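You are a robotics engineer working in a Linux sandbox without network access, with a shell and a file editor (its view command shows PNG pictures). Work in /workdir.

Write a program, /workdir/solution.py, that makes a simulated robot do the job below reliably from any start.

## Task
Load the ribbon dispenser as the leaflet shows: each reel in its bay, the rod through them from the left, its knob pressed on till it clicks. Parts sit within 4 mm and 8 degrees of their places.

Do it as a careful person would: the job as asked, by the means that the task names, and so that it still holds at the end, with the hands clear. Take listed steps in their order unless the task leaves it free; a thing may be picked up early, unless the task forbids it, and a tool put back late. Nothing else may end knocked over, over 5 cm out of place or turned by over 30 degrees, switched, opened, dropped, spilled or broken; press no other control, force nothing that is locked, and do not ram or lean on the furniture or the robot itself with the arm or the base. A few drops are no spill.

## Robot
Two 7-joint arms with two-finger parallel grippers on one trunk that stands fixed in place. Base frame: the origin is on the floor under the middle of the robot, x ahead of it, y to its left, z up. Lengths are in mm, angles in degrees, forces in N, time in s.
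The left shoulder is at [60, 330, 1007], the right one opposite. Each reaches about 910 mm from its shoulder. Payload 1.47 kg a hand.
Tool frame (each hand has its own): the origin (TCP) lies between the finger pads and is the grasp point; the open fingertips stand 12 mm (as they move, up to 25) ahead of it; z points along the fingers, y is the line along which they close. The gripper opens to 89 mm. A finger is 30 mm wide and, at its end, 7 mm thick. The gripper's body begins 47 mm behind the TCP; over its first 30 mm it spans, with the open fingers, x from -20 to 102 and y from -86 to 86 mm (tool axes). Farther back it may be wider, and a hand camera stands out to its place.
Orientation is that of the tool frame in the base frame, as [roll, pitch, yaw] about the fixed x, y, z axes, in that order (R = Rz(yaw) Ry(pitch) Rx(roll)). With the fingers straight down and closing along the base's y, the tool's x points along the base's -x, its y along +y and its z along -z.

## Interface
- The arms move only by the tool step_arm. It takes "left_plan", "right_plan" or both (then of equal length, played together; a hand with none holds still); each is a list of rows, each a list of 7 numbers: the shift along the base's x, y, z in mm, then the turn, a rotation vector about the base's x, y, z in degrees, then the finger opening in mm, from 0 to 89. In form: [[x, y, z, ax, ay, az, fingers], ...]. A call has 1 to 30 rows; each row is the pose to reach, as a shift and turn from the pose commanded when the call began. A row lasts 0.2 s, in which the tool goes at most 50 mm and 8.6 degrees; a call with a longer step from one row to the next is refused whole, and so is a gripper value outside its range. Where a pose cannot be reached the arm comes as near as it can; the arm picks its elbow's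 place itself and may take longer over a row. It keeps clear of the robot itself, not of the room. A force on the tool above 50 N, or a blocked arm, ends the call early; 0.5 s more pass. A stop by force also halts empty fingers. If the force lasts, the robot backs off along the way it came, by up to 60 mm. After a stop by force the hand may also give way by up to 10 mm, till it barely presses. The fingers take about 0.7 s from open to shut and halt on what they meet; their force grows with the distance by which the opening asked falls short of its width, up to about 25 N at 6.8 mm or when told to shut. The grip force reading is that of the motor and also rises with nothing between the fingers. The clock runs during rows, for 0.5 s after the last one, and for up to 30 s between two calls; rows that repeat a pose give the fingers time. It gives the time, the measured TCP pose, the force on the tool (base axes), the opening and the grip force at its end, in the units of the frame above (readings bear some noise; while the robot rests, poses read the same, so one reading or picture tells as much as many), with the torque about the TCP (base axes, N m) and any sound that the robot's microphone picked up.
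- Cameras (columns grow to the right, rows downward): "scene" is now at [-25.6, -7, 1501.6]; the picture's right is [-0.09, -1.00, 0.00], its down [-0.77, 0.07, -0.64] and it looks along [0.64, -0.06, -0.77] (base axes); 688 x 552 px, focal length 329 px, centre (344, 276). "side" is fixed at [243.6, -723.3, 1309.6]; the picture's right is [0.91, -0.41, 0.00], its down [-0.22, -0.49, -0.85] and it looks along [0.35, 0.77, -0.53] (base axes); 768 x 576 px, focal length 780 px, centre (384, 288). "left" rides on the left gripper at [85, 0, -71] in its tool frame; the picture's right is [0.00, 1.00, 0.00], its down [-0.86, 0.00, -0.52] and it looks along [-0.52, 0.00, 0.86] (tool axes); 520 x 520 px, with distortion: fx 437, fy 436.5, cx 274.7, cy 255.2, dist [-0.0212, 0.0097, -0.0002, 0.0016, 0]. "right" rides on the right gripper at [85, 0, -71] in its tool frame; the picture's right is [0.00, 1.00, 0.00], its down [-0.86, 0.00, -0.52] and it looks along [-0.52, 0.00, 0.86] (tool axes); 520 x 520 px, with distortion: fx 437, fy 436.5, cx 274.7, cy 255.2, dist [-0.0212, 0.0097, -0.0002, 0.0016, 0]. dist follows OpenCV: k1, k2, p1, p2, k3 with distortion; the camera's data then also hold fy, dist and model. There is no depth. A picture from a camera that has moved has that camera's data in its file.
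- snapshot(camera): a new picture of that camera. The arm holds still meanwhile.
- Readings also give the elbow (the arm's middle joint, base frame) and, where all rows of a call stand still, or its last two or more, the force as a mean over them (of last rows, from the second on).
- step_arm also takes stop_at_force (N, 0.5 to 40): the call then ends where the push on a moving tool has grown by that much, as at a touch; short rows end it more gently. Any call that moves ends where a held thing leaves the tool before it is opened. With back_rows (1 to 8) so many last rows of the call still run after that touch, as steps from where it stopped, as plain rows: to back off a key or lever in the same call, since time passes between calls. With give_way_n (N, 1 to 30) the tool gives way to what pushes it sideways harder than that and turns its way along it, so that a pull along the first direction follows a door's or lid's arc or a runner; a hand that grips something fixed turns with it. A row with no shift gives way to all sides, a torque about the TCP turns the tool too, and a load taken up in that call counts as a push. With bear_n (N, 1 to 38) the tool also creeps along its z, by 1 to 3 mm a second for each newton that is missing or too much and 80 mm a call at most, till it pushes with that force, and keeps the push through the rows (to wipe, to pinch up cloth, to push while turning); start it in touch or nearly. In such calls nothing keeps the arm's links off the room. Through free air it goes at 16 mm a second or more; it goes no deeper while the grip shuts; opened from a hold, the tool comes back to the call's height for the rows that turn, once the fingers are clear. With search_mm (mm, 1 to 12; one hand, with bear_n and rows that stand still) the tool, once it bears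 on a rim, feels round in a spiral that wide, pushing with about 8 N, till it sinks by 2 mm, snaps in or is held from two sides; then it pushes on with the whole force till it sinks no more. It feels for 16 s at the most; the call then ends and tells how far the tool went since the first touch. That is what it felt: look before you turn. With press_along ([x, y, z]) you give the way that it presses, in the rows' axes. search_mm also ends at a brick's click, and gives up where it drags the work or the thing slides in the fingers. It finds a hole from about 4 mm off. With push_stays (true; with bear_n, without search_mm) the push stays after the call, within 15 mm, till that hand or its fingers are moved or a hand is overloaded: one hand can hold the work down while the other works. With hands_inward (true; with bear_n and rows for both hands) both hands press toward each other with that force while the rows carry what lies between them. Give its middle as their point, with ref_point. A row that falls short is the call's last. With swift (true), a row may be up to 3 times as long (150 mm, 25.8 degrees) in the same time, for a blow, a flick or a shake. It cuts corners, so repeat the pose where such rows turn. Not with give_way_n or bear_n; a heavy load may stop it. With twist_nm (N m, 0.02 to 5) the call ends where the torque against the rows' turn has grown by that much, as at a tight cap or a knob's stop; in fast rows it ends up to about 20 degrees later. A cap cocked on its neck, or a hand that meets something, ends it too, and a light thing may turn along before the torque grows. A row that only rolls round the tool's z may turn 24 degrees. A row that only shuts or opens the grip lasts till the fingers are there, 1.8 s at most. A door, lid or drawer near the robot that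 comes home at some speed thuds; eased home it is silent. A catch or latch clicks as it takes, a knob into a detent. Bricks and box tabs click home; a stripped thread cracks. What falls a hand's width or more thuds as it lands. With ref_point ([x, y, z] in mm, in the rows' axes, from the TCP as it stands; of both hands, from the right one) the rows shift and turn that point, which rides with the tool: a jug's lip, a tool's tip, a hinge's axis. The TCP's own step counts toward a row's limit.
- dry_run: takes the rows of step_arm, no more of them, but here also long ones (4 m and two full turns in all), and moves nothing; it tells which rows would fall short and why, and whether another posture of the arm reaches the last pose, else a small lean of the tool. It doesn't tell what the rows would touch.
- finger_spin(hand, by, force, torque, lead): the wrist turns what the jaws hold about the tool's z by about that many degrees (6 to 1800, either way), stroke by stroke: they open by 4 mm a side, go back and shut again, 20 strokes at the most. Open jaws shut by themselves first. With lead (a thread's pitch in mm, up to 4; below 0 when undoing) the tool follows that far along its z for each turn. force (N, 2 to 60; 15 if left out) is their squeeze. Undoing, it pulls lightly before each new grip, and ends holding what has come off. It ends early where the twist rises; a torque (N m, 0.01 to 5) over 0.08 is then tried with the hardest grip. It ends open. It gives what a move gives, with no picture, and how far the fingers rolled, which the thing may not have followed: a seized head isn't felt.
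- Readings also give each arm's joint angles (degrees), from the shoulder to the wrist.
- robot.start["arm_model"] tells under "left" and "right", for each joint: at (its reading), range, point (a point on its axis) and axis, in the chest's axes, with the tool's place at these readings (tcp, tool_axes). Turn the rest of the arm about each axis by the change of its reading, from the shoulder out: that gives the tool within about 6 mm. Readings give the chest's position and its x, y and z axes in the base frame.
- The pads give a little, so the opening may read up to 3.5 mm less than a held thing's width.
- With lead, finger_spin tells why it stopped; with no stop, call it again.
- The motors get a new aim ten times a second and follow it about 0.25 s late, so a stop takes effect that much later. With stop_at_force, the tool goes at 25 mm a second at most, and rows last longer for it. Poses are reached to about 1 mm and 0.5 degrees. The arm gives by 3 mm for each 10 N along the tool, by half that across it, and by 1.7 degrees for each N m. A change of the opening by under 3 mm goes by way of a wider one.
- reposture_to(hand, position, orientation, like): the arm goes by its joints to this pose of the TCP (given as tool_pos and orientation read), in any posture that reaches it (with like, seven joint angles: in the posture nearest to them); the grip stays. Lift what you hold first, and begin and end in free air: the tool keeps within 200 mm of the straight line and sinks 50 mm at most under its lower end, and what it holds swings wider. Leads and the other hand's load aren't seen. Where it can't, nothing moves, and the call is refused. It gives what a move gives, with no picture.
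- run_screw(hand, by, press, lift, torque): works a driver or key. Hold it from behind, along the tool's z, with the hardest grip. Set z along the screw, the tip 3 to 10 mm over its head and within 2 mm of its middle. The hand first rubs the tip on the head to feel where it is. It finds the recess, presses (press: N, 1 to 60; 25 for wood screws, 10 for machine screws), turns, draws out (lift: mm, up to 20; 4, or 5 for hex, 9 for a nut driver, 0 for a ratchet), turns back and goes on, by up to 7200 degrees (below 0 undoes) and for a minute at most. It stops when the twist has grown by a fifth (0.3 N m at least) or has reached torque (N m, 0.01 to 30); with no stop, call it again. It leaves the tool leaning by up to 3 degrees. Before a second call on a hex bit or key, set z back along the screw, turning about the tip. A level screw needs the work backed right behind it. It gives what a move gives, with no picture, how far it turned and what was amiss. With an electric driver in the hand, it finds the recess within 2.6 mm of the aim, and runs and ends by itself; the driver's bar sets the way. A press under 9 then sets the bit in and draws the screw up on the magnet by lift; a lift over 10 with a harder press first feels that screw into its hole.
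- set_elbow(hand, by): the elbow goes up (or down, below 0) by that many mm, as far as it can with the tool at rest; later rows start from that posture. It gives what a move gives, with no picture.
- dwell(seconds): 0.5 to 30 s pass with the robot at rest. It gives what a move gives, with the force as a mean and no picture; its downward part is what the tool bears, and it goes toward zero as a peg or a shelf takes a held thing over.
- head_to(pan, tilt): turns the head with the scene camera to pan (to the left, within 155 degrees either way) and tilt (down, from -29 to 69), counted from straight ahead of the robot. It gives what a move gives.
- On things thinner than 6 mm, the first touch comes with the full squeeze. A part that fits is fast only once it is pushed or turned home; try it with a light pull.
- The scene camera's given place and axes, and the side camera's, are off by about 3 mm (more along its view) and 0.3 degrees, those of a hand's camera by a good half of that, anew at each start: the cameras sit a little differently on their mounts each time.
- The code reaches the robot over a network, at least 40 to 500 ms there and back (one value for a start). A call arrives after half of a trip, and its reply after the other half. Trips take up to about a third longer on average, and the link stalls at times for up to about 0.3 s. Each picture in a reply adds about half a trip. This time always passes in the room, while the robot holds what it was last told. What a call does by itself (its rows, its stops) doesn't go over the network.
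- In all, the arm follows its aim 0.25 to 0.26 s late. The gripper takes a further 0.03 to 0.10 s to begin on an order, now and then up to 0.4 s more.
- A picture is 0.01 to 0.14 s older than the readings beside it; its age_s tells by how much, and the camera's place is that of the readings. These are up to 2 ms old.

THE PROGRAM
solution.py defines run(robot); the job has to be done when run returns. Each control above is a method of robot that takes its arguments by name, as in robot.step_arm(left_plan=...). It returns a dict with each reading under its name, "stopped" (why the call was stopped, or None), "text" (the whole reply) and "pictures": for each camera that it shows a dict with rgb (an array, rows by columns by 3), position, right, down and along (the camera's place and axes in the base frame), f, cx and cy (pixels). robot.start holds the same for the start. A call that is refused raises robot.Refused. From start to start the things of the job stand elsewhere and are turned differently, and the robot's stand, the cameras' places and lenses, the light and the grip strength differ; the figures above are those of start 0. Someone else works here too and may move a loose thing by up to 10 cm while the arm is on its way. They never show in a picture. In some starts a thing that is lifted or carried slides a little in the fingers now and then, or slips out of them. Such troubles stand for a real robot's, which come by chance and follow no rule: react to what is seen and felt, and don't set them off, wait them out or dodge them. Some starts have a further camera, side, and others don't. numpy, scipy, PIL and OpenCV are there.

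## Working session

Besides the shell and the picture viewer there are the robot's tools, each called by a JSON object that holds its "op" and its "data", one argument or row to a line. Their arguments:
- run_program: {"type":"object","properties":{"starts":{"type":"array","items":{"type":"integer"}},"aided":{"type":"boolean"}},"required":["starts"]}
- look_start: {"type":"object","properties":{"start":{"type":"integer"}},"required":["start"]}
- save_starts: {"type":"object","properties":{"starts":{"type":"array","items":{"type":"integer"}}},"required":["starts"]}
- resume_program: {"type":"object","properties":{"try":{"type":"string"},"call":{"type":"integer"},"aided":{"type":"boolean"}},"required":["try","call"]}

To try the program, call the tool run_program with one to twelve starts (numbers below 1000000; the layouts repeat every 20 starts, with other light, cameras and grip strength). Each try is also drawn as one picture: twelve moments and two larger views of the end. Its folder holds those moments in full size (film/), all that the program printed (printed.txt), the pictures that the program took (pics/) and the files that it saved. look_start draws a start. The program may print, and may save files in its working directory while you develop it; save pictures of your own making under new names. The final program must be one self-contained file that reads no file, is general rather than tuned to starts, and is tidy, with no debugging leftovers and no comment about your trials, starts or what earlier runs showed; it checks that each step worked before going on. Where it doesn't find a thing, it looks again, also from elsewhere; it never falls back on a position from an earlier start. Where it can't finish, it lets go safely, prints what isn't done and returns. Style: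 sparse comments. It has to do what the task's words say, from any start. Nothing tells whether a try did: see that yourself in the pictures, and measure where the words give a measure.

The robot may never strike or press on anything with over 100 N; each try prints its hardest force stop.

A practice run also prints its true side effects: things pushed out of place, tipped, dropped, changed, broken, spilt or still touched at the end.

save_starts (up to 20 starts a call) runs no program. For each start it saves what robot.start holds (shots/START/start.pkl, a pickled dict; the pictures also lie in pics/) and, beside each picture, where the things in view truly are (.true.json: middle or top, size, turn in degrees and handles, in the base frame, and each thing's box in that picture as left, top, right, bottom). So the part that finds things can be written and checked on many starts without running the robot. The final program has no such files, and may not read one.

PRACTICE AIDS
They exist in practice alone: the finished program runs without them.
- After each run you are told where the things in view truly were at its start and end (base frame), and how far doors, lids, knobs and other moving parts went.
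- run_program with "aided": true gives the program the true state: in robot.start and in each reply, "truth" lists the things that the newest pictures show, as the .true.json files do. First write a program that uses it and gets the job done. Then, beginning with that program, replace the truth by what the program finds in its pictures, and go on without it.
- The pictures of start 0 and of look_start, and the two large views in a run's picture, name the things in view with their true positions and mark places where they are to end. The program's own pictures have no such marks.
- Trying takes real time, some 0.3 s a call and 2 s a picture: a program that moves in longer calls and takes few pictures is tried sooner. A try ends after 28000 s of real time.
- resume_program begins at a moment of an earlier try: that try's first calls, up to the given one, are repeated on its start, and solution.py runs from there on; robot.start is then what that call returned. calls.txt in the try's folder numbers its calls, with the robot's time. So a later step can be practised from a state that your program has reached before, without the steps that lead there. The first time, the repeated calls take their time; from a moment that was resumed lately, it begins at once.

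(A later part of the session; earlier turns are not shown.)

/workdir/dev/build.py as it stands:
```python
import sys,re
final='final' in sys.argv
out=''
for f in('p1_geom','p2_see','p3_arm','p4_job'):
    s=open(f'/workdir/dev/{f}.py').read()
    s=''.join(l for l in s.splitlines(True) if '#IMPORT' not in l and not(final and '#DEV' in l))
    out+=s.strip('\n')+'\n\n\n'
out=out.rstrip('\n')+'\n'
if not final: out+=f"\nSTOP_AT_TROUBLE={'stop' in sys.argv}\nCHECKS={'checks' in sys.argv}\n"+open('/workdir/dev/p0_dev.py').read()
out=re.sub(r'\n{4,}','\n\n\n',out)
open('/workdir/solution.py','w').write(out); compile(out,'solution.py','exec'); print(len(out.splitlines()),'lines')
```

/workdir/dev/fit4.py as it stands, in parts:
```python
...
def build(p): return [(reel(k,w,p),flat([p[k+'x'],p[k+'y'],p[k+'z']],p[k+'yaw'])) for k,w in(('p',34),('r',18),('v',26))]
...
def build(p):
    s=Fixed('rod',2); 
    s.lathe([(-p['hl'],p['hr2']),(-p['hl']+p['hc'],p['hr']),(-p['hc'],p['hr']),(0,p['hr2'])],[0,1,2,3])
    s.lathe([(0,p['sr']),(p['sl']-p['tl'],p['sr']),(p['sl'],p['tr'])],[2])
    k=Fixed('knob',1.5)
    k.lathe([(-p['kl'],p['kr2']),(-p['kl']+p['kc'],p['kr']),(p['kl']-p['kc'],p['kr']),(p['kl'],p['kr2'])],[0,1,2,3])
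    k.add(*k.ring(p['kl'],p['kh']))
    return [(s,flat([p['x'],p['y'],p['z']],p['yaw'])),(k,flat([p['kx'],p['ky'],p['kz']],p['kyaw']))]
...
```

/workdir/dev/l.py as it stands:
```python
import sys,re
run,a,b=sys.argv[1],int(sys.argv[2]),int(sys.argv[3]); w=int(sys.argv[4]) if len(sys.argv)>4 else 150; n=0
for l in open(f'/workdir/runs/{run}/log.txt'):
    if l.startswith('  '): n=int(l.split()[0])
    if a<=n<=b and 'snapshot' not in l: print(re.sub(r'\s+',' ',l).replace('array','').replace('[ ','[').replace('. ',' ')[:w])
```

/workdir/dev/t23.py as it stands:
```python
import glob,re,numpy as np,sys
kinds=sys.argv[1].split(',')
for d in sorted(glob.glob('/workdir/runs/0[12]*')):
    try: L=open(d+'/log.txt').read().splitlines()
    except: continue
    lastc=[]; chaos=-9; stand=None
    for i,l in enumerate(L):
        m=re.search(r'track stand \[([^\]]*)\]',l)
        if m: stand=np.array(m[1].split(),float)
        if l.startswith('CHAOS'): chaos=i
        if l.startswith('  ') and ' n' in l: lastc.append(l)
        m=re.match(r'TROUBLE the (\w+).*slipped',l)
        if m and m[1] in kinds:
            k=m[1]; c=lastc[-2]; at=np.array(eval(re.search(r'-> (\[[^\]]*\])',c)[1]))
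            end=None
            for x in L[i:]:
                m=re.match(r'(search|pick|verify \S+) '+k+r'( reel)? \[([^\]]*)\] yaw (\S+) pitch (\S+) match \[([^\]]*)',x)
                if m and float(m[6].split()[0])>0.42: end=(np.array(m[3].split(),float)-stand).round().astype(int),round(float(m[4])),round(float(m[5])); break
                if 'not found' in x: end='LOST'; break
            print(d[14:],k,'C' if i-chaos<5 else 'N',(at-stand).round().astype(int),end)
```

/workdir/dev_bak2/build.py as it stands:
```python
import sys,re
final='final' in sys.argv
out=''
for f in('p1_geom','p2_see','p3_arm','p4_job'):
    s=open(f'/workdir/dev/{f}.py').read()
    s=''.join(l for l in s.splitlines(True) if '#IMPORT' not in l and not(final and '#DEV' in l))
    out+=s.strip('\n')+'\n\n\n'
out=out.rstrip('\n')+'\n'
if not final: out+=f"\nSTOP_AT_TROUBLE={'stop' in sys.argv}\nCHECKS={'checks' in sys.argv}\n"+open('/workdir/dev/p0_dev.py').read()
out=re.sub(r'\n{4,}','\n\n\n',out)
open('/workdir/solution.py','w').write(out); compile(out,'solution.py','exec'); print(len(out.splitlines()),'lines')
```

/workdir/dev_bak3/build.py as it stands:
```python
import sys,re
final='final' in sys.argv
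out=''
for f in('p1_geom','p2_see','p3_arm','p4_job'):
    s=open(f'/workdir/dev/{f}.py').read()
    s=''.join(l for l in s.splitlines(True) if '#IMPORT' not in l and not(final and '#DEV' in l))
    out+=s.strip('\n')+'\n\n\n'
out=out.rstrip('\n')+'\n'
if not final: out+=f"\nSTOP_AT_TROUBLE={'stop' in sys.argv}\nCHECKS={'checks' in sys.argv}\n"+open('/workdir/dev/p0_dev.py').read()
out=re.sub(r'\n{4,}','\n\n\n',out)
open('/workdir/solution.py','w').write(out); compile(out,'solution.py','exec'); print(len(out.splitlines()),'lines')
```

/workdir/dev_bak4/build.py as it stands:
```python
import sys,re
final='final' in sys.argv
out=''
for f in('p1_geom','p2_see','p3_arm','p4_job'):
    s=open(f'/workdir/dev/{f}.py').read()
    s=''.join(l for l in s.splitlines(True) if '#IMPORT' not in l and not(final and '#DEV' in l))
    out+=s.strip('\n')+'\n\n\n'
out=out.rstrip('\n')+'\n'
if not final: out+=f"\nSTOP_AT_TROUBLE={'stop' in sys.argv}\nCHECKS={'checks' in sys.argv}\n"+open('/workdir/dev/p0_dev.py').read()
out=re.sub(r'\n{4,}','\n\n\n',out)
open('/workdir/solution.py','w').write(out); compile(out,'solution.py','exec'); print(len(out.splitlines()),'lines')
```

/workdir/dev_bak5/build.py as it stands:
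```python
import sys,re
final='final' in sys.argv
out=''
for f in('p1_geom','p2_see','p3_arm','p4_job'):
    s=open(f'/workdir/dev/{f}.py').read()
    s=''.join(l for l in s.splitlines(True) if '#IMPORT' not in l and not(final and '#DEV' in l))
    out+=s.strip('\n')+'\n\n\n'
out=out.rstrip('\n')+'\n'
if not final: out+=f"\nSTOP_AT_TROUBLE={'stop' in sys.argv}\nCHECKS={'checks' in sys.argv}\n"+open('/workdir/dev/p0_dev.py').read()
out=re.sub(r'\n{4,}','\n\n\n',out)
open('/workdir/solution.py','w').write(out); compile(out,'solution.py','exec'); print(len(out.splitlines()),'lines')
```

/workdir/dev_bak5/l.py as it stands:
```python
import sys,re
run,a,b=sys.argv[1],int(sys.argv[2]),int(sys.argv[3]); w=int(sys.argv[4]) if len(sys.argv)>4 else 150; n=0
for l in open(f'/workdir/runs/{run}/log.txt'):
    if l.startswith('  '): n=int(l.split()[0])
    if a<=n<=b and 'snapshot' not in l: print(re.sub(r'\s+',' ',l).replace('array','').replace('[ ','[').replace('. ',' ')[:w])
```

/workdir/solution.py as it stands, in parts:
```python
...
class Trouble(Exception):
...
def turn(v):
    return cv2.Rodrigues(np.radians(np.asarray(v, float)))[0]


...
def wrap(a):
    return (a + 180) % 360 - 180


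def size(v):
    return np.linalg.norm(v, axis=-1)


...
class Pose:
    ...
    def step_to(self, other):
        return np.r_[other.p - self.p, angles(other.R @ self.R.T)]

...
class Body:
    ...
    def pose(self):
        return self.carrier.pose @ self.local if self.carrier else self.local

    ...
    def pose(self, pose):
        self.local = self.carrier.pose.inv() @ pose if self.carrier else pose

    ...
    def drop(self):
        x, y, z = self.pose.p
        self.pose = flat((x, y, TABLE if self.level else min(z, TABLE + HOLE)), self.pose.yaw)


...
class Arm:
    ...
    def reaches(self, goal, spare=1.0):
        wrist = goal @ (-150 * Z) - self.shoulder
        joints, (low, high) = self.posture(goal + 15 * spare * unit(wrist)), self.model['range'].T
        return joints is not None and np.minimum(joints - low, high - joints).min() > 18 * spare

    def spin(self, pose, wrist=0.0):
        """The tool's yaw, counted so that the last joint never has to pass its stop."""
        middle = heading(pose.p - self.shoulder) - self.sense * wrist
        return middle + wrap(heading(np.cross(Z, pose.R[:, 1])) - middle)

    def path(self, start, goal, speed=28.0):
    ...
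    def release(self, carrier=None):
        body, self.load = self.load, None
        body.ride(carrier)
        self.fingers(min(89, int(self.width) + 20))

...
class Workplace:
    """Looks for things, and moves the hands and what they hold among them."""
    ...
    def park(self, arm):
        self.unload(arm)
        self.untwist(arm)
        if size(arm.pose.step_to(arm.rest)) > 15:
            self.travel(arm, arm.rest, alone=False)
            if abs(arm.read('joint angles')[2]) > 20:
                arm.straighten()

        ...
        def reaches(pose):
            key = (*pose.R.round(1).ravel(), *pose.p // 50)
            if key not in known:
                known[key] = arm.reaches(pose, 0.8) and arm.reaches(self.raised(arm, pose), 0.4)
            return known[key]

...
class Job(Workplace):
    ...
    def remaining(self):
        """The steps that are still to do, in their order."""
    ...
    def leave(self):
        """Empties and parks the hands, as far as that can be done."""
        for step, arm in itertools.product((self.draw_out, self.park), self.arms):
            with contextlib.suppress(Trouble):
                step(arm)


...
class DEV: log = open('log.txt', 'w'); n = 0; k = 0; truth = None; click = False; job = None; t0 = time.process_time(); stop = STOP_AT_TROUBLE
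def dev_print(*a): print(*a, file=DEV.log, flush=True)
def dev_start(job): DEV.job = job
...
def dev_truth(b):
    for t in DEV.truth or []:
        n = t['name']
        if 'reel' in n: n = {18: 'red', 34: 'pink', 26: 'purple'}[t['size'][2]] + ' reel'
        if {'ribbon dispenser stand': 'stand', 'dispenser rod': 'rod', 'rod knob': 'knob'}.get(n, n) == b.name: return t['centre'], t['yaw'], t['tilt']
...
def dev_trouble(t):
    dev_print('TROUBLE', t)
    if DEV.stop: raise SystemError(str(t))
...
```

{"op": "run_program", "data": {
  "starts": [4,0,1,3,5,8,9,14,15,16],
  "aided": true
}}

```text
start 4: the program ran to its end; ended at 770 s after 380 calls; force stops 0; side effects: none; picture: runs/022_start4/film.png
truly, at the start (base frame, mm): ribbon dispenser stand middle [637.0, -80.0, 774.0], turned -31.0 degrees; satin ribbon reel middle [632.0, -266.0, 777.0], turned 176.0 degrees; satin ribbon reel middle [563.0, -261.0, 777.0], turned 176.0 degrees; satin ribbon reel middle [689.0, -269.0, 777.0], turned 176.0 degrees; dispenser rod middle [622.0, 261.0, 766.0], turned -67.0 degrees; rod knob middle [668.0, 208.0, 764.0], turned 77.0 degrees; rod rest middle [649.0, 253.0, 753.0], turned -100.0 degrees; letter peg middle [470.0, 480.0, 767.0], turned -90.0 degrees; letter peg middle [525.0, 480.0, 767.0], turned -90.0 degrees
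truly, at the end (base frame, mm): ribbon dispenser stand middle [624.0, 3.0, 774.0], turned -90.0 degrees; satin ribbon reel middle [624.0, 37.0, 789.0], turned 0.0 degrees; satin ribbon reel middle [624.0, 7.0, 789.0], turned 0.0 degrees; satin ribbon reel middle [624.0, -27.0, 789.0], turned 0.0 degrees; dispenser rod middle [624.0, 8.0, 791.0], turned 0.0 degrees; rod knob middle [625.0, -63.0, 791.0], turned 179.0 degrees; letter peg middle [470.0, 480.0, 767.0], turned -90.0 degrees; letter peg middle [525.0, 480.0, 767.0], turned -90.0 degrees; letter rack middle [525.0, 480.0, 750.0], turned -90.0 degrees; letter peg middle [580.0, 480.0, 767.0], turned -90.0 degrees; peg holder middle [525.0, 665.0, 758.0], turned -90.0 degrees; spool cradle middle [620.0, -265.0, 752.0], turned -4.0 degrees; stamp handle middle [625.0, 665.0, 790.0], turned -90.0 degrees
While threading the rod: the rod slipped out of the fingers.
While pressing the knob on: the knob is not where it was.
The dispenser is loaded.

start 0: the program ran to its end; ended at 1125 s after 505 calls; force stops 0; side effects: none; picture: runs/022_start0/film.png
truly, at the start (base frame, mm): ribbon dispenser stand middle [578.0, -90.0, 774.0], turned -67.0 degrees; satin ribbon reel middle [588.0, -284.0, 777.0], turned -146.0 degrees; satin ribbon reel middle [531.0, -323.0, 777.0], turned -146.0 degrees; satin ribbon reel middle [635.0, -252.0, 777.0], turned -146.0 degrees; dispenser rod middle [549.0, 133.0, 766.0], turned -70.0 degrees; rod knob middle [592.0, 78.0, 764.0], turned 75.0 degrees; rod rest middle [575.0, 123.0, 753.0], turned -103.0 degrees; spool cradle middle [578.0, -291.0, 752.0], turned 34.0 degrees; letter peg middle [475.0, 380.0, 767.0], turned -90.0 degrees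; letter peg middle [420.0, 380.0, 767.0], turned -90.0 degrees; letter peg middle [530.0, 380.0, 767.0], turned -90.0 degrees; letter rack middle [475.0, 380.0, 750.0], turned -90.0 degrees
truly, at the end (base frame, mm): ribbon dispenser stand middle [556.0, -93.0, 774.0], turned -90.0 degrees; satin ribbon reel middle [556.0, -59.0, 789.0], turned 180.0 degrees; satin ribbon reel middle [556.0, -90.0, 789.0], turned -180.0 degrees; satin ribbon reel middle [557.0, -124.0, 789.0], turned -179.0 degrees; dispenser rod middle [556.0, -90.0, 791.0], turned -180.0 degrees; rod knob middle [556.0, -161.0, 791.0], turned -180.0 degrees; letter peg middle [420.0, 380.0, 767.0], turned -90.0 degrees; letter peg middle [475.0, 380.0, 767.0], turned -90.0 degrees; letter rack middle [475.0, 380.0, 750.0], turned -90.0 degrees; letter peg middle [530.0, 380.0, 767.0], turned -90.0 degrees; peg holder middle [475.0, 565.0, 758.0], turned -90.0 degrees; stamp handle middle [575.0, 565.0, 790.0], turned -90.0 degrees; handle rest middle [575.0, 565.0, 749.0], turned -90.0 degrees; spool cradle middle [578.0, -292.0, 752.0], turned 34.0 degrees; letter peg middle [420.0, 750.0, 767.0], turned -90.0 degrees; letter peg middle [475.0, 750.0, 767.0], turned -90.0 degrees
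While threading the rod: the rod slipped out of the fingers.
While threading the rod: the rod slipped out of the fingers.
While pressing the knob on: the knob slipped out of the fingers.
While pressing the knob on: the knob is not where it was.
While pressing the knob on: the knob sits badly in the fingers.
The dispenser is loaded.

start 1: the program ran to its end; ended at 970 s after 434 calls; force stops 0; side effects: none; picture: runs/022_start1/film.png
truly, at the start (base frame, mm): ribbon dispenser stand middle [538.0, 12.0, 774.0], turned 77.0 degrees; satin ribbon reel middle [536.0, -290.0, 777.0], turned -169.0 degrees; satin ribbon reel middle [468.0, -303.0, 777.0], turned -169.0 degrees; satin ribbon reel middle [592.0, -279.0, 777.0], turned -169.0 degrees; dispenser rod middle [476.0, 249.0, 766.0], turned -60.0 degrees; rod knob middle [528.0, 202.0, 764.0], turned 85.0 degrees; rod rest middle [504.0, 244.0, 753.0], turned -93.0 degrees; spool cradle middle [524.0, -292.0, 752.0], turned 11.0 degrees; leaflet middle [734.0, 26.0, 873.0], turned -87.0 degrees; letter peg middle [425.0, 480.0, 767.0], turned -90.0 degrees; letter peg middle [480.0, 480.0, 767.0], turned -90.0 degrees; letter peg middle [370.0, 480.0, 767.0], turned -90.0 degrees; letter rack middle [425.0, 480.0, 750.0], turned -90.0 degrees
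truly, at the end (base frame, mm): ribbon dispenser stand middle [534.0, 11.0, 774.0], turned -89.0 degrees; satin ribbon reel middle [533.0, 46.0, 789.0], turned -179.0 degrees; satin ribbon reel middle [534.0, 16.0, 789.0], turned -179.0 degrees; satin ribbon reel middle [534.0, -19.0, 789.0], turned -179.0 degrees; dispenser rod middle [534.0, 16.0, 791.0], turned -180.0 degrees; rod knob middle [534.0, -56.0, 791.0], turned -179.0 degrees; letter peg middle [370.0, 480.0, 767.0], turned -90.0 degrees; letter peg middle [425.0, 480.0, 767.0], turned -90.0 degrees; letter rack middle [425.0, 480.0, 750.0], turned -90.0 degrees; letter peg middle [480.0, 480.0, 767.0], turned -90.0 degrees; spool cradle middle [524.0, -292.0, 752.0], turned 12.0 degrees; peg holder middle [425.0, 665.0, 758.0], turned -90.0 degrees; rod rest middle [504.0, 244.0, 753.0], turned -92.0 degrees; stamp handle middle [525.0, 665.0, 790.0], turned -90.0 degrees; handle rest middle [525.0, 665.0, 749.0], turned -90.0 degrees
While threading the rod: the rod slipped out of the fingers.
While threading the rod: the rod slipped out of the fingers.
While pressing the knob on: the knob slipped out of the fingers.
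The dispenser is loaded.

start 3: the program ran to its end; ended at 989 s after 449 calls; force stops 0; side effects: none; picture: runs/022_start3/film.png
truly, at the start (base frame, mm): ribbon dispenser stand middle [702.0, 37.0, 774.0], turned 73.0 degrees; satin ribbon reel middle [679.0, -148.0, 777.0], turned -180.0 degrees; satin ribbon reel middle [610.0, -148.0, 777.0], turned -180.0 degrees; satin ribbon reel middle [736.0, -148.0, 777.0], turned -180.0 degrees; dispenser rod middle [667.0, 273.0, 766.0], turned -35.0 degrees; rod knob middle [734.0, 252.0, 764.0], turned 110.0 degrees; letter peg middle [520.0, 530.0, 767.0], turned -90.0 degrees; letter peg middle [575.0, 530.0, 767.0], turned -90.0 degrees; peg holder middle [575.0, 715.0, 758.0], turned -90.0 degrees; letter rack middle [575.0, 530.0, 750.0], turned -90.0 degrees; spool cradle middle [667.0, -148.0, 752.0], turned 0.0 degrees; letter peg middle [630.0, 530.0, 767.0], turned -90.0 degrees; letter peg middle [520.0, 900.0, 767.0], turned -90.0 degrees; stamp handle middle [675.0, 715.0, 790.0], turned -90.0 degrees; letter peg middle [575.0, 900.0, 767.0], turned -90.0 degrees; handle rest middle [675.0, 715.0, 749.0], turned -90.0 degrees
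truly, at the end (base frame, mm): ribbon dispenser stand middle [643.0, -1.0, 774.0], turned -90.0 degrees; satin ribbon reel middle [643.0, 34.0, 789.0], turned -180.0 degrees; satin ribbon reel middle [643.0, 3.0, 789.0], turned -180.0 degrees; satin ribbon reel middle [643.0, -31.0, 789.0], turned -180.0 degrees; dispenser rod middle [643.0, 3.0, 791.0], turned 0.0 degrees; rod knob middle [643.0, -68.0, 791.0], turned -180.0 degrees; letter peg middle [520.0, 530.0, 767.0], turned -90.0 degrees; letter peg middle [575.0, 530.0, 767.0], turned -90.0 degrees; letter rack middle [575.0, 530.0, 750.0], turned -90.0 degrees; letter peg middle [630.0, 530.0, 767.0], turned -90.0 degrees
While threading the rod: the rod slipped out of the fingers.
While threading the rod: the rod slipped out of the fingers.
While pressing the knob on: the knob slipped out of the fingers.
The dispenser is loaded.

start 5: the program ran to its end; ended at 944 s after 393 calls; force stops 0; side effects: none; picture: runs/022_start5/film.png
truly, at the start (base frame, mm): ribbon dispenser stand middle [628.0, -166.0, 774.0], turned -122.0 degrees; satin ribbon reel middle [652.0, -305.0, 777.0], turned -180.0 degrees; satin ribbon reel middle [583.0, -305.0, 777.0], turned -180.0 degrees; satin ribbon reel middle [709.0, -305.0, 777.0], turned -180.0 degrees; dispenser rod middle [593.0, 96.0, 766.0], turned -46.0 degrees; rod knob middle [655.0, 63.0, 764.0], turned 99.0 degrees; rod rest middle [621.0, 98.0, 753.0], turned -78.0 degrees; letter peg middle [470.0, 430.0, 767.0], turned -90.0 degrees; letter peg middle [525.0, 430.0, 767.0], turned -90.0 degrees; letter rack middle [525.0, 430.0, 750.0], turned -90.0 degrees; letter peg middle [580.0, 430.0, 767.0], turned -90.0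 degrees
truly, at the end (base frame, mm): ribbon dispenser stand middle [583.0, -92.0, 774.0], turned -89.0 degrees; satin ribbon reel middle [582.0, -57.0, 789.0], turned 1.0 degrees; satin ribbon reel middle [583.0, -88.0, 789.0], turned 1.0 degrees; satin ribbon reel middle [584.0, -122.0, 789.0], turned 1.0 degrees; dispenser rod middle [583.0, -87.0, 791.0], turned 1.0 degrees; rod knob middle [584.0, -159.0, 791.0], turned -179.0 degrees; letter peg middle [470.0, 430.0, 767.0], turned -90.0 degrees; letter peg middle [525.0, 430.0, 767.0], turned -90.0 degrees; letter rack middle [525.0, 430.0, 750.0], turned -90.0 degrees; letter peg middle [580.0, 430.0, 767.0], turned -90.0 degrees; peg holder middle [525.0, 615.0, 758.0], turned -90.0 degrees; stamp handle middle [625.0, 615.0, 790.0], turned -90.0 degrees; spool cradle middle [640.0, -305.0, 752.0], turned 0.0 degrees; handle rest middle [625.0, 615.0, 749.0], turned -90.0 degrees
While setting the stand: the views of the stand disagree.
While threading the rod: the rod slipped out of the fingers.
While threading the rod: the rod slipped out of the fingers.
The dispenser is loaded.

start 8: the program ran to its end; ended at 946 s after 433 calls; force stops 0; side effects: none; picture: runs/022_start8/film.png
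truly, at the start (base frame, mm): ribbon dispenser stand middle [612.0, -64.0, 774.0], turned 166.0 degrees; satin ribbon reel middle [697.0, -242.0, 777.0], turned 174.0 degrees; satin ribbon reel middle [628.0, -235.0, 777.0], turned 174.0 degrees; satin ribbon reel middle [754.0, -248.0, 777.0], turned 174.0 degrees; dispenser rod middle [602.0, 211.0, 766.0], turned -70.0 degrees; rod knob middle [645.0, 156.0, 764.0], turned 75.0 degrees; rod rest middle [628.0, 202.0, 753.0], turned -102.0 degrees; letter peg middle [470.0, 480.0, 767.0], turned -90.0 degrees; letter peg middle [525.0, 480.0, 767.0], turned -90.0 degrees; letter rack middle [525.0, 480.0, 750.0], turned -90.0 degrees; letter peg middle [580.0, 480.0, 767.0], turned -90.0 degrees
truly, at the end (base frame, mm): ribbon dispenser stand middle [609.0, -15.0, 774.0], turned -90.0 degrees; satin ribbon reel middle [609.0, 19.0, 789.0], turned -180.0 degrees; satin ribbon reel middle [609.0, -11.0, 789.0], turned -180.0 degrees; satin ribbon reel middle [610.0, -46.0, 789.0], turned -180.0 degrees; dispenser rod middle [609.0, -10.0, 791.0], turned -180.0 degrees; rod knob middle [610.0, -82.0, 791.0], turned -180.0 degrees; letter peg middle [470.0, 480.0, 767.0], turned -90.0 degrees; letter peg middle [525.0, 480.0, 767.0], turned -90.0 degrees; letter rack middle [525.0, 480.0, 750.0], turned -90.0 degrees; letter peg middle [580.0, 480.0, 767.0], turned -90.0 degrees; peg holder middle [525.0, 665.0, 758.0], turned -90.0 degrees; stamp handle middle [625.0, 665.0, 790.0], turned -90.0 degrees
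While loading the pink reel: the pink reel slipped out of the fingers.
While threading the rod: the rod slipped out of the fingers.
While threading the rod: the rod slipped out of the fingers.
While pressing the knob on: the knob slipped out of the fingers.
The dispenser is loaded.

start 9: the program ran to its end; ended at 929 s after 453 calls; force stops 0; side effects: none; picture: runs/022_start9/film.png
truly, at the start (base frame, mm): ribbon dispenser stand middle [596.0, -70.0, 774.0], turned -5.0 degrees; satin ribbon reel middle [600.0, -243.0, 777.0], turned -176.0 degrees; satin ribbon reel middle [531.0, -248.0, 777.0], turned -176.0 degrees; satin ribbon reel middle [657.0, -239.0, 777.0], turned -176.0 degrees; dispenser rod middle [577.0, 221.0, 766.0], turned -55.0 degrees; rod knob middle [633.0, 178.0, 764.0], turned 89.0 degrees; rod rest middle [606.0, 218.0, 753.0], turned -88.0 degrees; spool cradle middle [588.0, -244.0, 752.0], turned 4.0 degrees; letter peg middle [420.0, 480.0, 767.0], turned -90.0 degrees; letter peg middle [475.0, 480.0, 767.0], turned -90.0 degrees; letter peg middle [530.0, 480.0, 767.0], turned -90.0 degrees; leaflet middle [794.0, -45.0, 873.0], turned -90.0 degrees; letter rack middle [475.0, 480.0, 750.0], turned -90.0 degrees
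truly, at the end (base frame, mm): ribbon dispenser stand middle [582.0, -58.0, 774.0], turned -89.0 degrees; satin ribbon reel middle [582.0, -23.0, 789.0], turned -179.0 degrees; satin ribbon reel middle [582.0, -53.0, 789.0], turned -179.0 degrees; satin ribbon reel middle [582.0, -88.0, 789.0], turned -179.0 degrees; dispenser rod middle [582.0, -53.0, 791.0], turned -179.0 degrees; rod knob middle [583.0, -124.0, 791.0], turned 1.0 degrees; letter peg middle [420.0, 480.0, 767.0], turned -90.0 degrees; letter peg middle [475.0, 480.0, 767.0], turned -90.0 degrees; letter rack middle [475.0, 480.0, 750.0], turned -90.0 degrees; letter peg middle [530.0, 480.0, 767.0], turned -90.0 degrees; peg holder middle [475.0, 665.0, 758.0], turned -90.0 degrees; stamp handle middle [575.0, 665.0, 790.0], turned -90.0 degrees; spool cradle middle [588.0, -243.0, 752.0], turned 4.0 degrees; handle rest middle [575.0, 665.0, 749.0], turned -90.0 degrees; rod rest middle [605.0, 218.0, 753.0], turned -88.0 degrees
While loading the pink reel: the pink reel is not where it was.
While threading the rod: the rod slipped out of the fingers.
While threading the rod: the rod slipped out of the fingers.
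While pressing the knob on: the knob slipped out of the fingers.
The dispenser is loaded.

start 14: the program ran to its end; ended at 636 s after 258 calls; force stops 0; side effects: dispenser purple spool on the floor; picture: runs/022_start14/film.png
truly, at the start (base frame, mm): ribbon dispenser stand middle [600.0, -90.0, 774.0], turned 111.0 degrees; satin ribbon reel middle [628.0, -339.0, 777.0], turned -173.0 degrees; satin ribbon reel middle [560.0, -348.0, 777.0], turned -173.0 degrees; satin ribbon reel middle [685.0, -332.0, 777.0], turned -173.0 degrees; dispenser rod middle [613.0, 206.0, 766.0], turned -73.0 degrees; rod knob middle [653.0, 149.0, 764.0], turned 72.0 degrees; rod rest middle [639.0, 195.0, 753.0], turned -105.0 degrees
truly, at the end (base frame, mm): ribbon dispenser stand middle [606.0, -21.0, 774.0], turned -90.0 degrees; satin ribbon reel middle [606.0, 14.0, 789.0], turned -180.0 degrees; satin ribbon reel middle [606.0, -17.0, 789.0], turned 0.0 degrees; satin ribbon reel middle [275.0, -1720.0, 27.0], turned 88.0 degrees; dispenser rod middle [613.0, 206.0, 766.0], turned -73.0 degrees; rod knob middle [653.0, 149.0, 764.0], turned 72.0 degrees; letter peg middle [470.0, 430.0, 767.0], turned -90.0 degrees; letter peg middle [525.0, 430.0, 767.0], turned -90.0 degrees; letter rack middle [525.0, 430.0, 750.0], turned -90.0 degrees; letter peg middle [580.0, 430.0, 767.0], turned -90.0 degrees; peg holder middle [525.0, 615.0, 758.0], turned -90.0 degrees; spool cradle middle [616.0, -341.0, 752.0], turned 7.0 degrees; stamp handle middle [625.0, 615.0, 790.0], turned -90.0 degrees; handle rest middle [625.0, 615.0, 749.0], turned -90.0 degrees
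While loading the purple reel: the purple reel slipped out of the fingers.
While loading the purple reel: the purple reel was not found.
While loading the purple reel: the purple reel was not found.
While loading the purple reel: the purple reel was not found.
Stopped, since the purple reel was not found. Not done: loading the purple reel, threading the rod, pressing the knob on

start 15: the program ran to its end; ended at 825 s after 397 calls; force stops 0; side effects: none; picture: runs/022_start15/film.png
truly, at the start (base frame, mm): ribbon dispenser stand middle [592.0, -157.0, 774.0], turned 121.0 degrees; satin ribbon reel middle [598.0, -328.0, 777.0], turned -169.0 degrees; satin ribbon reel middle [530.0, -342.0, 777.0], turned -169.0 degrees; satin ribbon reel middle [654.0, -317.0, 777.0], turned -169.0 degrees; dispenser rod middle [534.0, 192.0, 766.0], turned -74.0 degrees; rod knob middle [572.0, 134.0, 764.0], turned 70.0 degrees; rod rest middle [559.0, 180.0, 753.0], turned -107.0 degrees; spool cradle middle [586.0, -330.0, 752.0], turned 11.0 degrees; leaflet middle [794.0, -95.0, 873.0], turned -90.0 degrees; letter peg middle [475.0, 430.0, 767.0], turned -90.0 degrees
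truly, at the end (base frame, mm): ribbon dispenser stand middle [576.0, -59.0, 774.0], turned -90.0 degrees; satin ribbon reel middle [575.0, -25.0, 789.0], turned -180.0 degrees; satin ribbon reel middle [576.0, -56.0, 789.0], turned -180.0 degrees; satin ribbon reel middle [576.0, -90.0, 789.0], turned -180.0 degrees; dispenser rod middle [576.0, -56.0, 791.0], turned -180.0 degrees; rod knob middle [576.0, -127.0, 791.0], turned 0.0 degrees; letter peg middle [420.0, 430.0, 767.0], turned -90.0 degrees; letter peg middle [475.0, 430.0, 767.0], turned -90.0 degrees; letter rack middle [475.0, 430.0, 750.0], turned -90.0 degrees; letter peg middle [530.0, 430.0, 767.0], turned -90.0 degrees; peg holder middle [475.0, 615.0, 758.0], turned -90.0 degrees; stamp handle middle [575.0, 615.0, 790.0], turned -90.0 degrees; spool cradle middle [586.0, -330.0, 752.0], turned 11.0 degrees; handle rest middle [575.0, 615.0, 749.0], turned -90.0 degrees; rod rest middle [559.0, 181.0, 753.0], turned -107.0 degrees
While threading the rod: the rod slipped out of the fingers.
While threading the rod: the rod slipped out of the fingers.
The dispenser is loaded.

start 16: the program ran to its end; ended at 1018 s after 364 calls; force stops 0; side effects: dispenser rod on the floor; picture: runs/022_start16/film.png
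truly, at the start (base frame, mm): ribbon dispenser stand middle [677.0, -28.0, 774.0], turned -53.0 degrees; satin ribbon reel middle [684.0, -276.0, 777.0], turned -158.0 degrees; satin ribbon reel middle [620.0, -301.0, 777.0], turned -158.0 degrees; satin ribbon reel middle [737.0, -255.0, 777.0], turned -158.0 degrees; dispenser rod middle [658.0, 244.0, 766.0], turned -61.0 degrees; rod knob middle [709.0, 196.0, 764.0], turned 84.0 degrees; peg holder middle [575.0, 665.0, 758.0], turned -90.0 degrees; letter peg middle [520.0, 850.0, 767.0], turned -90.0 degrees; letter peg middle [520.0, 480.0, 767.0], turned -90.0 degrees; stamp handle middle [675.0, 665.0, 790.0], turned -90.0 degrees; letter peg middle [575.0, 850.0, 767.0], turned -90.0 degrees; letter peg middle [575.0, 480.0, 767.0], turned -90.0 degrees; letter rack middle [575.0, 850.0, 750.0], turned -90.0 degrees; handle rest middle [675.0, 665.0, 749.0], turned -90.0 degrees; letter rack middle [575.0, 480.0, 750.0], turned -90.0 degrees; letter peg middle [630.0, 850.0, 767.0], turned -90.0 degrees
truly, at the end (base frame, mm): ribbon dispenser stand middle [635.0, 0.0, 774.0], turned -90.0 degrees; satin ribbon reel middle [635.0, 35.0, 788.0], turned 180.0 degrees; satin ribbon reel middle [635.0, 5.0, 789.0], turned 0.0 degrees; satin ribbon reel middle [635.0, -30.0, 789.0], turned -178.0 degrees; dispenser rod middle [316.0, 170.0, 8.0], turned 53.0 degrees; rod knob middle [709.0, 197.0, 764.0], turned -178.0 degrees; letter peg middle [520.0, 480.0, 767.0], turned -90.0 degrees; letter peg middle [575.0, 480.0, 767.0], turned -90.0 degrees; letter rack middle [575.0, 480.0, 750.0], turned -90.0 degrees; letter peg middle [630.0, 480.0, 767.0], turned -90.0 degrees; peg holder middle [575.0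, 665.0, 758.0], turned -90.0 degrees
While threading the rod: the rod slipped out of the fingers.
While threading the rod: the rod was not found.
While threading the rod: the rod was not found.
While threading the rod: the rod was not found.
Stopped, since the rod was not found. Not done: threading the rod, pressing the knob on
```

```bash
cd /workdir; python dev/t23.py red,pink,purple,rod,knob | grep ^022; python dev/l.py 022_start14 0 900 170 | grep -B6 -A1 "purple reel slipped"; python dev/l.py 022_start16 0 900 170 | grep -B8 -A22 "rod slipped" | cut -c1-150; grep -h ^weight runs/022*/log.txt | sed 's/.*\[//; s/\].*//' | awk '{print $3}' | sort -n | head -5 | tr '\n' ' '
```

```text
022_start0 rod C [  7 295  78] (array([ 60, 281,  17]), -112, -4)
022_start0 rod C [ -1 183  72] (array([  7, 180,  19]), -93, 14)
022_start0 knob C [   1 -106   71] (array([ -4, -88,   9]), 105, -87)
022_start1 rod C [ -3 195  73] (array([ 85, 182,   9]), -111, 3)
022_start1 rod C [ -67 -206   70] (array([ -66, -137,    8]), -91, -5)
022_start1 knob C [ -7 182  82] (array([ -6, 190,  23]), 88, 0)
022_start14 purple N [  6 -55 126] LOST
022_start15 rod C [  0 125  71] (array([ -1, 124,  48]), -89, 3)
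022_start15 rod C [ -1 172  70] (array([ -1, 157,  32]), -89, 10)
022_start16 rod C [  1 196  67] LOST
022_start3 rod C [  1 199  69] (array([ -7, 194,  12]), -89, 3)
022_start3 rod C [  1 197  69] (array([  1, 193,  12]), -91, 4)
022_start3 knob C [-39 118  64] (array([-35, 118,  10]), 170, 1)
022_start4 rod C [ -1 218  68] (array([ -4, 207,  38]), -89, -14)
022_start5 rod C [  3 180  72] (array([  0, 179,  20]), -90, 14)
022_start5 rod C [ 38 333  47] (array([ -9, 361,  10]), -30, -4)
022_start8 pink N [  3 -43 128] (array([ 25, -89,  25]), 90, -71)
022_start8 rod C [ -1 182  74] (array([ 12, 178,  19]), -96, 15)
022_start8 rod C [-39 296  37] (array([-29, 355,  10]), -92, -3)
022_start8 knob C [ -39 -135   32] (array([ -37, -141,   10]), 21, 2)
022_start9 rod C [ -1 185  68] (array([ -4, 179,  20]), -88, 14)
022_start9 rod C [-65 147  33] (array([-67, 155,  10]), -88, -4)
022_start9 knob C [ 52 236  82] (array([ 52, 225,  24]), 103, 11)
 134 313.7 right n3 [0 0 0 0 0 0 0.] -> [685.1, -331.5, 791.8] F [-0.1, 0.07, 0.12] gap 54.1 J [-14 100 -18] 
 135 315.0 right n3 [0 0 10 -0 -0 -0 0.] -> [684.2, -331.5, 801.2] F [0.18, 0.01, -0.26] gap 54.1 J [-14 100 -18] 
weight [-0.05 -0.12 -0.17] 
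 137 318.8 right n5 [0.3 -0.2 54.4 0 -0 0 0 ] -> [685.0, -331.3, 856.0] F [0.13, 0.17, -0.53] gap 54.1 J [-15 98 -16] 
 138 323.1 right n21 [-78.7 279.6 11.3 0.1 0.3 -97.4 0 ] -> [612.1, -76.3, 865.8] F [-0.4, 0.4, -0.6] gap 0.1 J [-34 85 100] stopped in row 18 (right hand): the held thin
 140 326.2 right n3 [0 0 0 0 0 0 74.] -> [613.3, -77.7, 865.8] F [-0.12, 0.13, -0.23] gap 74.4 J [-34 85 100] 
TROUBLE the purple reel slipped out of the fingers 
 141 327.5 left n3 [0.1 -0.1 0.1 0 -0.1 0 89 ] -> [349.6, 430.0, 1029.7] F [-0.05, -0.21, -0.23] gap 88.8 J [1 137 -90] 
rod rod [635.06 211.11 792.29] yaw -90.43 pitch -1.57 match [0.59 0.62] ('local', ([9.05, 0.32, 15.31]), ([57.29, -0.17, 0.27])) ([635.0, 148.0, 791.0
 189 398.8 left n3 [-0.2 -11.7 -0.2 -1.1 -0 0.1 0 ] -> [635.7, 208.2, 807.3] F [0.1, -0.09, -0.78] gap 21.7 J [6 98 -75] 
 190 399.8 left n2 [-0.3 -0.2 0 -0.2 -0.1 -0.1 0 ] -> [635.7, 208.2, 807.4] F [-0.1, 0.6, -1.0] gap 21.7 J [6 98 -75] 
 191 400.8 left n2 [-0.3 -0.2 -0 -0.2 -0.1 -0.1 0 ] -> [634.9, 207.7, 807.4] F [-0.3, 0.4, -0.6] gap 21.7 J [6 99 -76] 
 192 401.7 left n2 [0.2 0.2 -0 0.1 0.3 0.2 0 ] -> [635.1, 207.8, 806.9] F [0.5, 0.6, 0.1] gap 21.7 J [6 98 -75] 
 193 403.7 left n7 [-0 -11.5 0 0 0 0 33.7] 9 -> [635.1, 196.0, 807.2] F [0.15, 0.04, 0.03] gap 33.3 J [6 97 -74] {'heard': 'thud'} 
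CHAOS rod [634.69 186.98 791.87] [-187.02 -0.11 51.87] True 
 194 405.0 left n3 [0 0 0 0 0 0 41.] -> [635.1, 196.0, 807.2] F [-0.04, 0.1, 0.0] gap 41.2 J [6 97 -74] 
TROUBLE the rod slipped out of the fingers 
 195 406.2 left n3 [0 0 0 0 0 0 41.] -> [635.1, 196.0, 807.2] F [0.02, 0.15, 0.0] gap 41.2 J [6 97 -74] 
 196 407.3 right n3 [0.2 -0.2 0.1 0.1 -0.1 0.2 89 ] -> [531.8, -34.6, 934.3] F [0.11, 0.17, 0.16] gap 88.6 J [107 133 127] 
 197 408.7 left n4 [0 0 51.3 -0 -0 0 41 ] -> [635.0, 196.0, 858.8] F [-0.27, -0.18, 0.11] gap 41.6 J [7 95 -74] 
 198 413.0 right n18 [-181.8 -395.4 95.7 0 0 0 89 ] -> [349.1, -429.6, 1029.3] F [-0.05, -0.25, 0.13] gap 88.6 J [-11 158 58] 
 199 416.6 reposture_to cpu 67 
 200 420.9 left n17 [-285 234 171.4 -0.1 -0.2 20.2 41 ] -> [350.2, 429.1, 1030.3] F [-0.01, 0.37, 0.05] gap 41.2 J [-7 137 -84] 
 201 425.9 right n22 [262.3 457.1 -138.9 -0.7 -0.2 60.1 89 ] -> [612.8, 27.4, 891.3] F [0.41, 0.19, -0.2] gap 88.6 J [24 69 -88] 
track stand [634.35 0.07 740 ] yaw -90.07 pitch -0.00 match [0.46] ([635.0, 0.0, 774.0], -90.0, 0) 
 204 434.3 right n22 [-262.5 -457.3 138.6 0.9 0.2 -59.9 89 ] -> [350.3, -430.2, 1029.2] F [-0.14, -0.24, -0.07] gap 88.6 J [1 137 -90] 
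 207 439.9 left n17 [261.9 -271 -142.8 0.9 -0.1 -59.9 89 ] -> [612.4, 158.4, 887.2] F [0.18, -0.41, -0.06] gap 88.3 J [8 98 -109] 
track rod [635.17 185.38 794.19] yaw -89.26 pitch -2.98 match [0.05] ([316.0, 170.0, 8.0], 53.0, 93) 
 210 454.1 left n17 [-262.2 271.5 142.7 -1 0.2 60 89 ] -> [349.9, 430.8, 1030.0] F [-0.12, 0.05, 0.04] gap 88.3 J [-8 137 -84] 
 213 462.3 left n27 [117.9 -663.6 -137.9 -9.5 -5.5 19.9 89 ] -> [467.5, -233.6, 891.7] F [0.45, -0.36, 0.08] gap 88.3 J [27 74 16] 
track rod [634.69 186.98 791.87] yaw -90.03 pitch 0.00 match [0.] ([316.0, 170.0, 8.0], 53.0, 93) 
 216 478.6 left n27 [-117.7 663.4 138.1 9.6 5.7 -19.9 89 ] -> [350.2, 430.3, 1030.4] F [0.0, -0.14, -0.05] gap 88.3 J [-7 137 -85] 
 217 485.4 right n30 [130.4 132.7 -126.3 0.4 1.3 -170 89 ] -> [480.1, -297.4, 902.9] F [0.5, -0.8, 0.5] gap 88.6 J [53 133 98] 
 218 487.7 right n9 [15.4 15.7 -14.9 0.1 -0 -20.1 89 ] -> [495.7, -282.0, 888.6] F [-0.01, 0.02, -0.1] gap 88.6 J [57 131 125] 
track rod [634.69 186.98 791.87] yaw -90.03 pitch 0.00 match [0.] ([316.0, 170.0, 8.0], 53.0, 93) 
 221 504.4 right n30 [-132.9 -135 128.9 -0.5 -0.9 173 89 ] -> [362.4, -416.7, 1017.6] F [0.3, 0.0, 0.3] gap 88.6 J [8 138 -73] 
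 222 506.6 right n8 [-12.9 -13.1 12.6 0.1 -0 16.8 89 ] -> [349.6, -430.0, 1030.6] F [0.0, -0.33, -0.04] gap 88.6 J [2 137 -90] 
 225 514.8 left n28 [88.3 -685 -142.9 1.1 -0.2 -60 89 ] -> [438.8, -254.7, 886.8] F [0.29, -0.14, 0.14] gap 88.3 J [27 45 -64] 
track rod [634.69 186.98 791.87] yaw -90.03 pitch 0.00 match [0.] ([316.0, 170.0, 8.0], 53.0, 93) 
-0.8 -0.69 -0.67 -0.64 -0.63 
```

```bash
cd /workdir && cat > dev/exp1.py <<'EOF'
import sys,subprocess
subprocess.run(['python','/workdir/dev/build.py'])
open('/workdir/solution.py','a').write(f'''
KINDS = {sys.argv[1]!r}; EACH = {int(sys.argv[2])}; LEFT = collections.Counter(); RNG = np.random.default_rng(int(time.time() * 1000) % 2 ** 31)
_travel = Workplace.travel
def travel(self, arm, goal, alone=True):
    b = arm.load
    if isinstance(b, Reel) and LEFT[b.name] < EACH and size((goal @ b.local.p - self.stand.pose @ b.place.p)[:2]) < 5 and arm is self.right:
        kind = KINDS[RNG.integers(len(KINDS))]; c = goal @ b.local.p
        opts = [Pose(c + (10, -270, 0), turn(s * Z)) @ (goal + -c) for s in (90, -90)]
        opts = [o for o in opts if arm.reaches(o, 0.5) and abs(wrap(arm.spin(o) - arm.spin(goal)) - (arm.spin(o) - arm.spin(goal))) < 1]
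        if opts:
            start = opts[0]; LEFT[b.name] += 1
            _travel(self, arm, start)
            end = goal if kind == 'A' else start + (-10, 270, 0)
            poses = arm.path(arm.aim, end, 22)
            y = RNG.uniform(-125, -15)
            k = int(np.argmin([abs((p @ b.local.p)[1] - self.stand.pose.p[1] - y) for p in poses]))
            part = poses[:k + 4]; part += part[-1:] * 3
            rows = [[*map(float, arm.aim.step_to(p)), 75 if i >= k else 0] for i, p in enumerate(part)]
            self.link('step_arm', **{{f'{{arm.name}}_plan': rows[:30]}})
            arm.aim = arm.pose; arm.release(); b.drop()
            self.link('dwell', seconds=4); self.park(arm); self.snap()
            t = dev_truth(b)
            dev_print('EXP', kind, b.name.split()[0], round(y), (np.array(t[0]) - self.stand.pose.p).round().astype(int) if t else 'none', t[2] if t else '')
            if not t or t[0][2] < 700:
                self.reels.remove(b); self.bodies.remove(b)
            raise Trouble('dropped')
    return _travel(self, arm, goal, alone)
Workplace.travel = travel
_snap = Workplace.snap
def snap(self, arm=None):
    DEV.truth = None
    return _snap(self, arm)
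Workplace.snap = snap
def run(robot):
    job = Job(robot); dev_start(job); shaken = False; n = 0
    while not job.remaining()[0][0].startswith('thread') and n < 10:
        name, step = job.remaining()[0]
        try:
            (job.recover if shaken else step)(); shaken = False
        except Trouble as t:
            dev_trouble(t); shaken = True; job.setbacks += 1
            if str(t) != 'dropped': n += 1
            if job.misses > 1:
                b = [r for r in job.reels if r.name in name]
                dev_print('EXP gone', name); job.misses = 0
                if not b: break
                job.reels.remove(b[0]); job.bodies.remove(b[0])
    job.leave()
''')
EOF
python dev/exp1.py AB 5
```

```text
1625 lines
```

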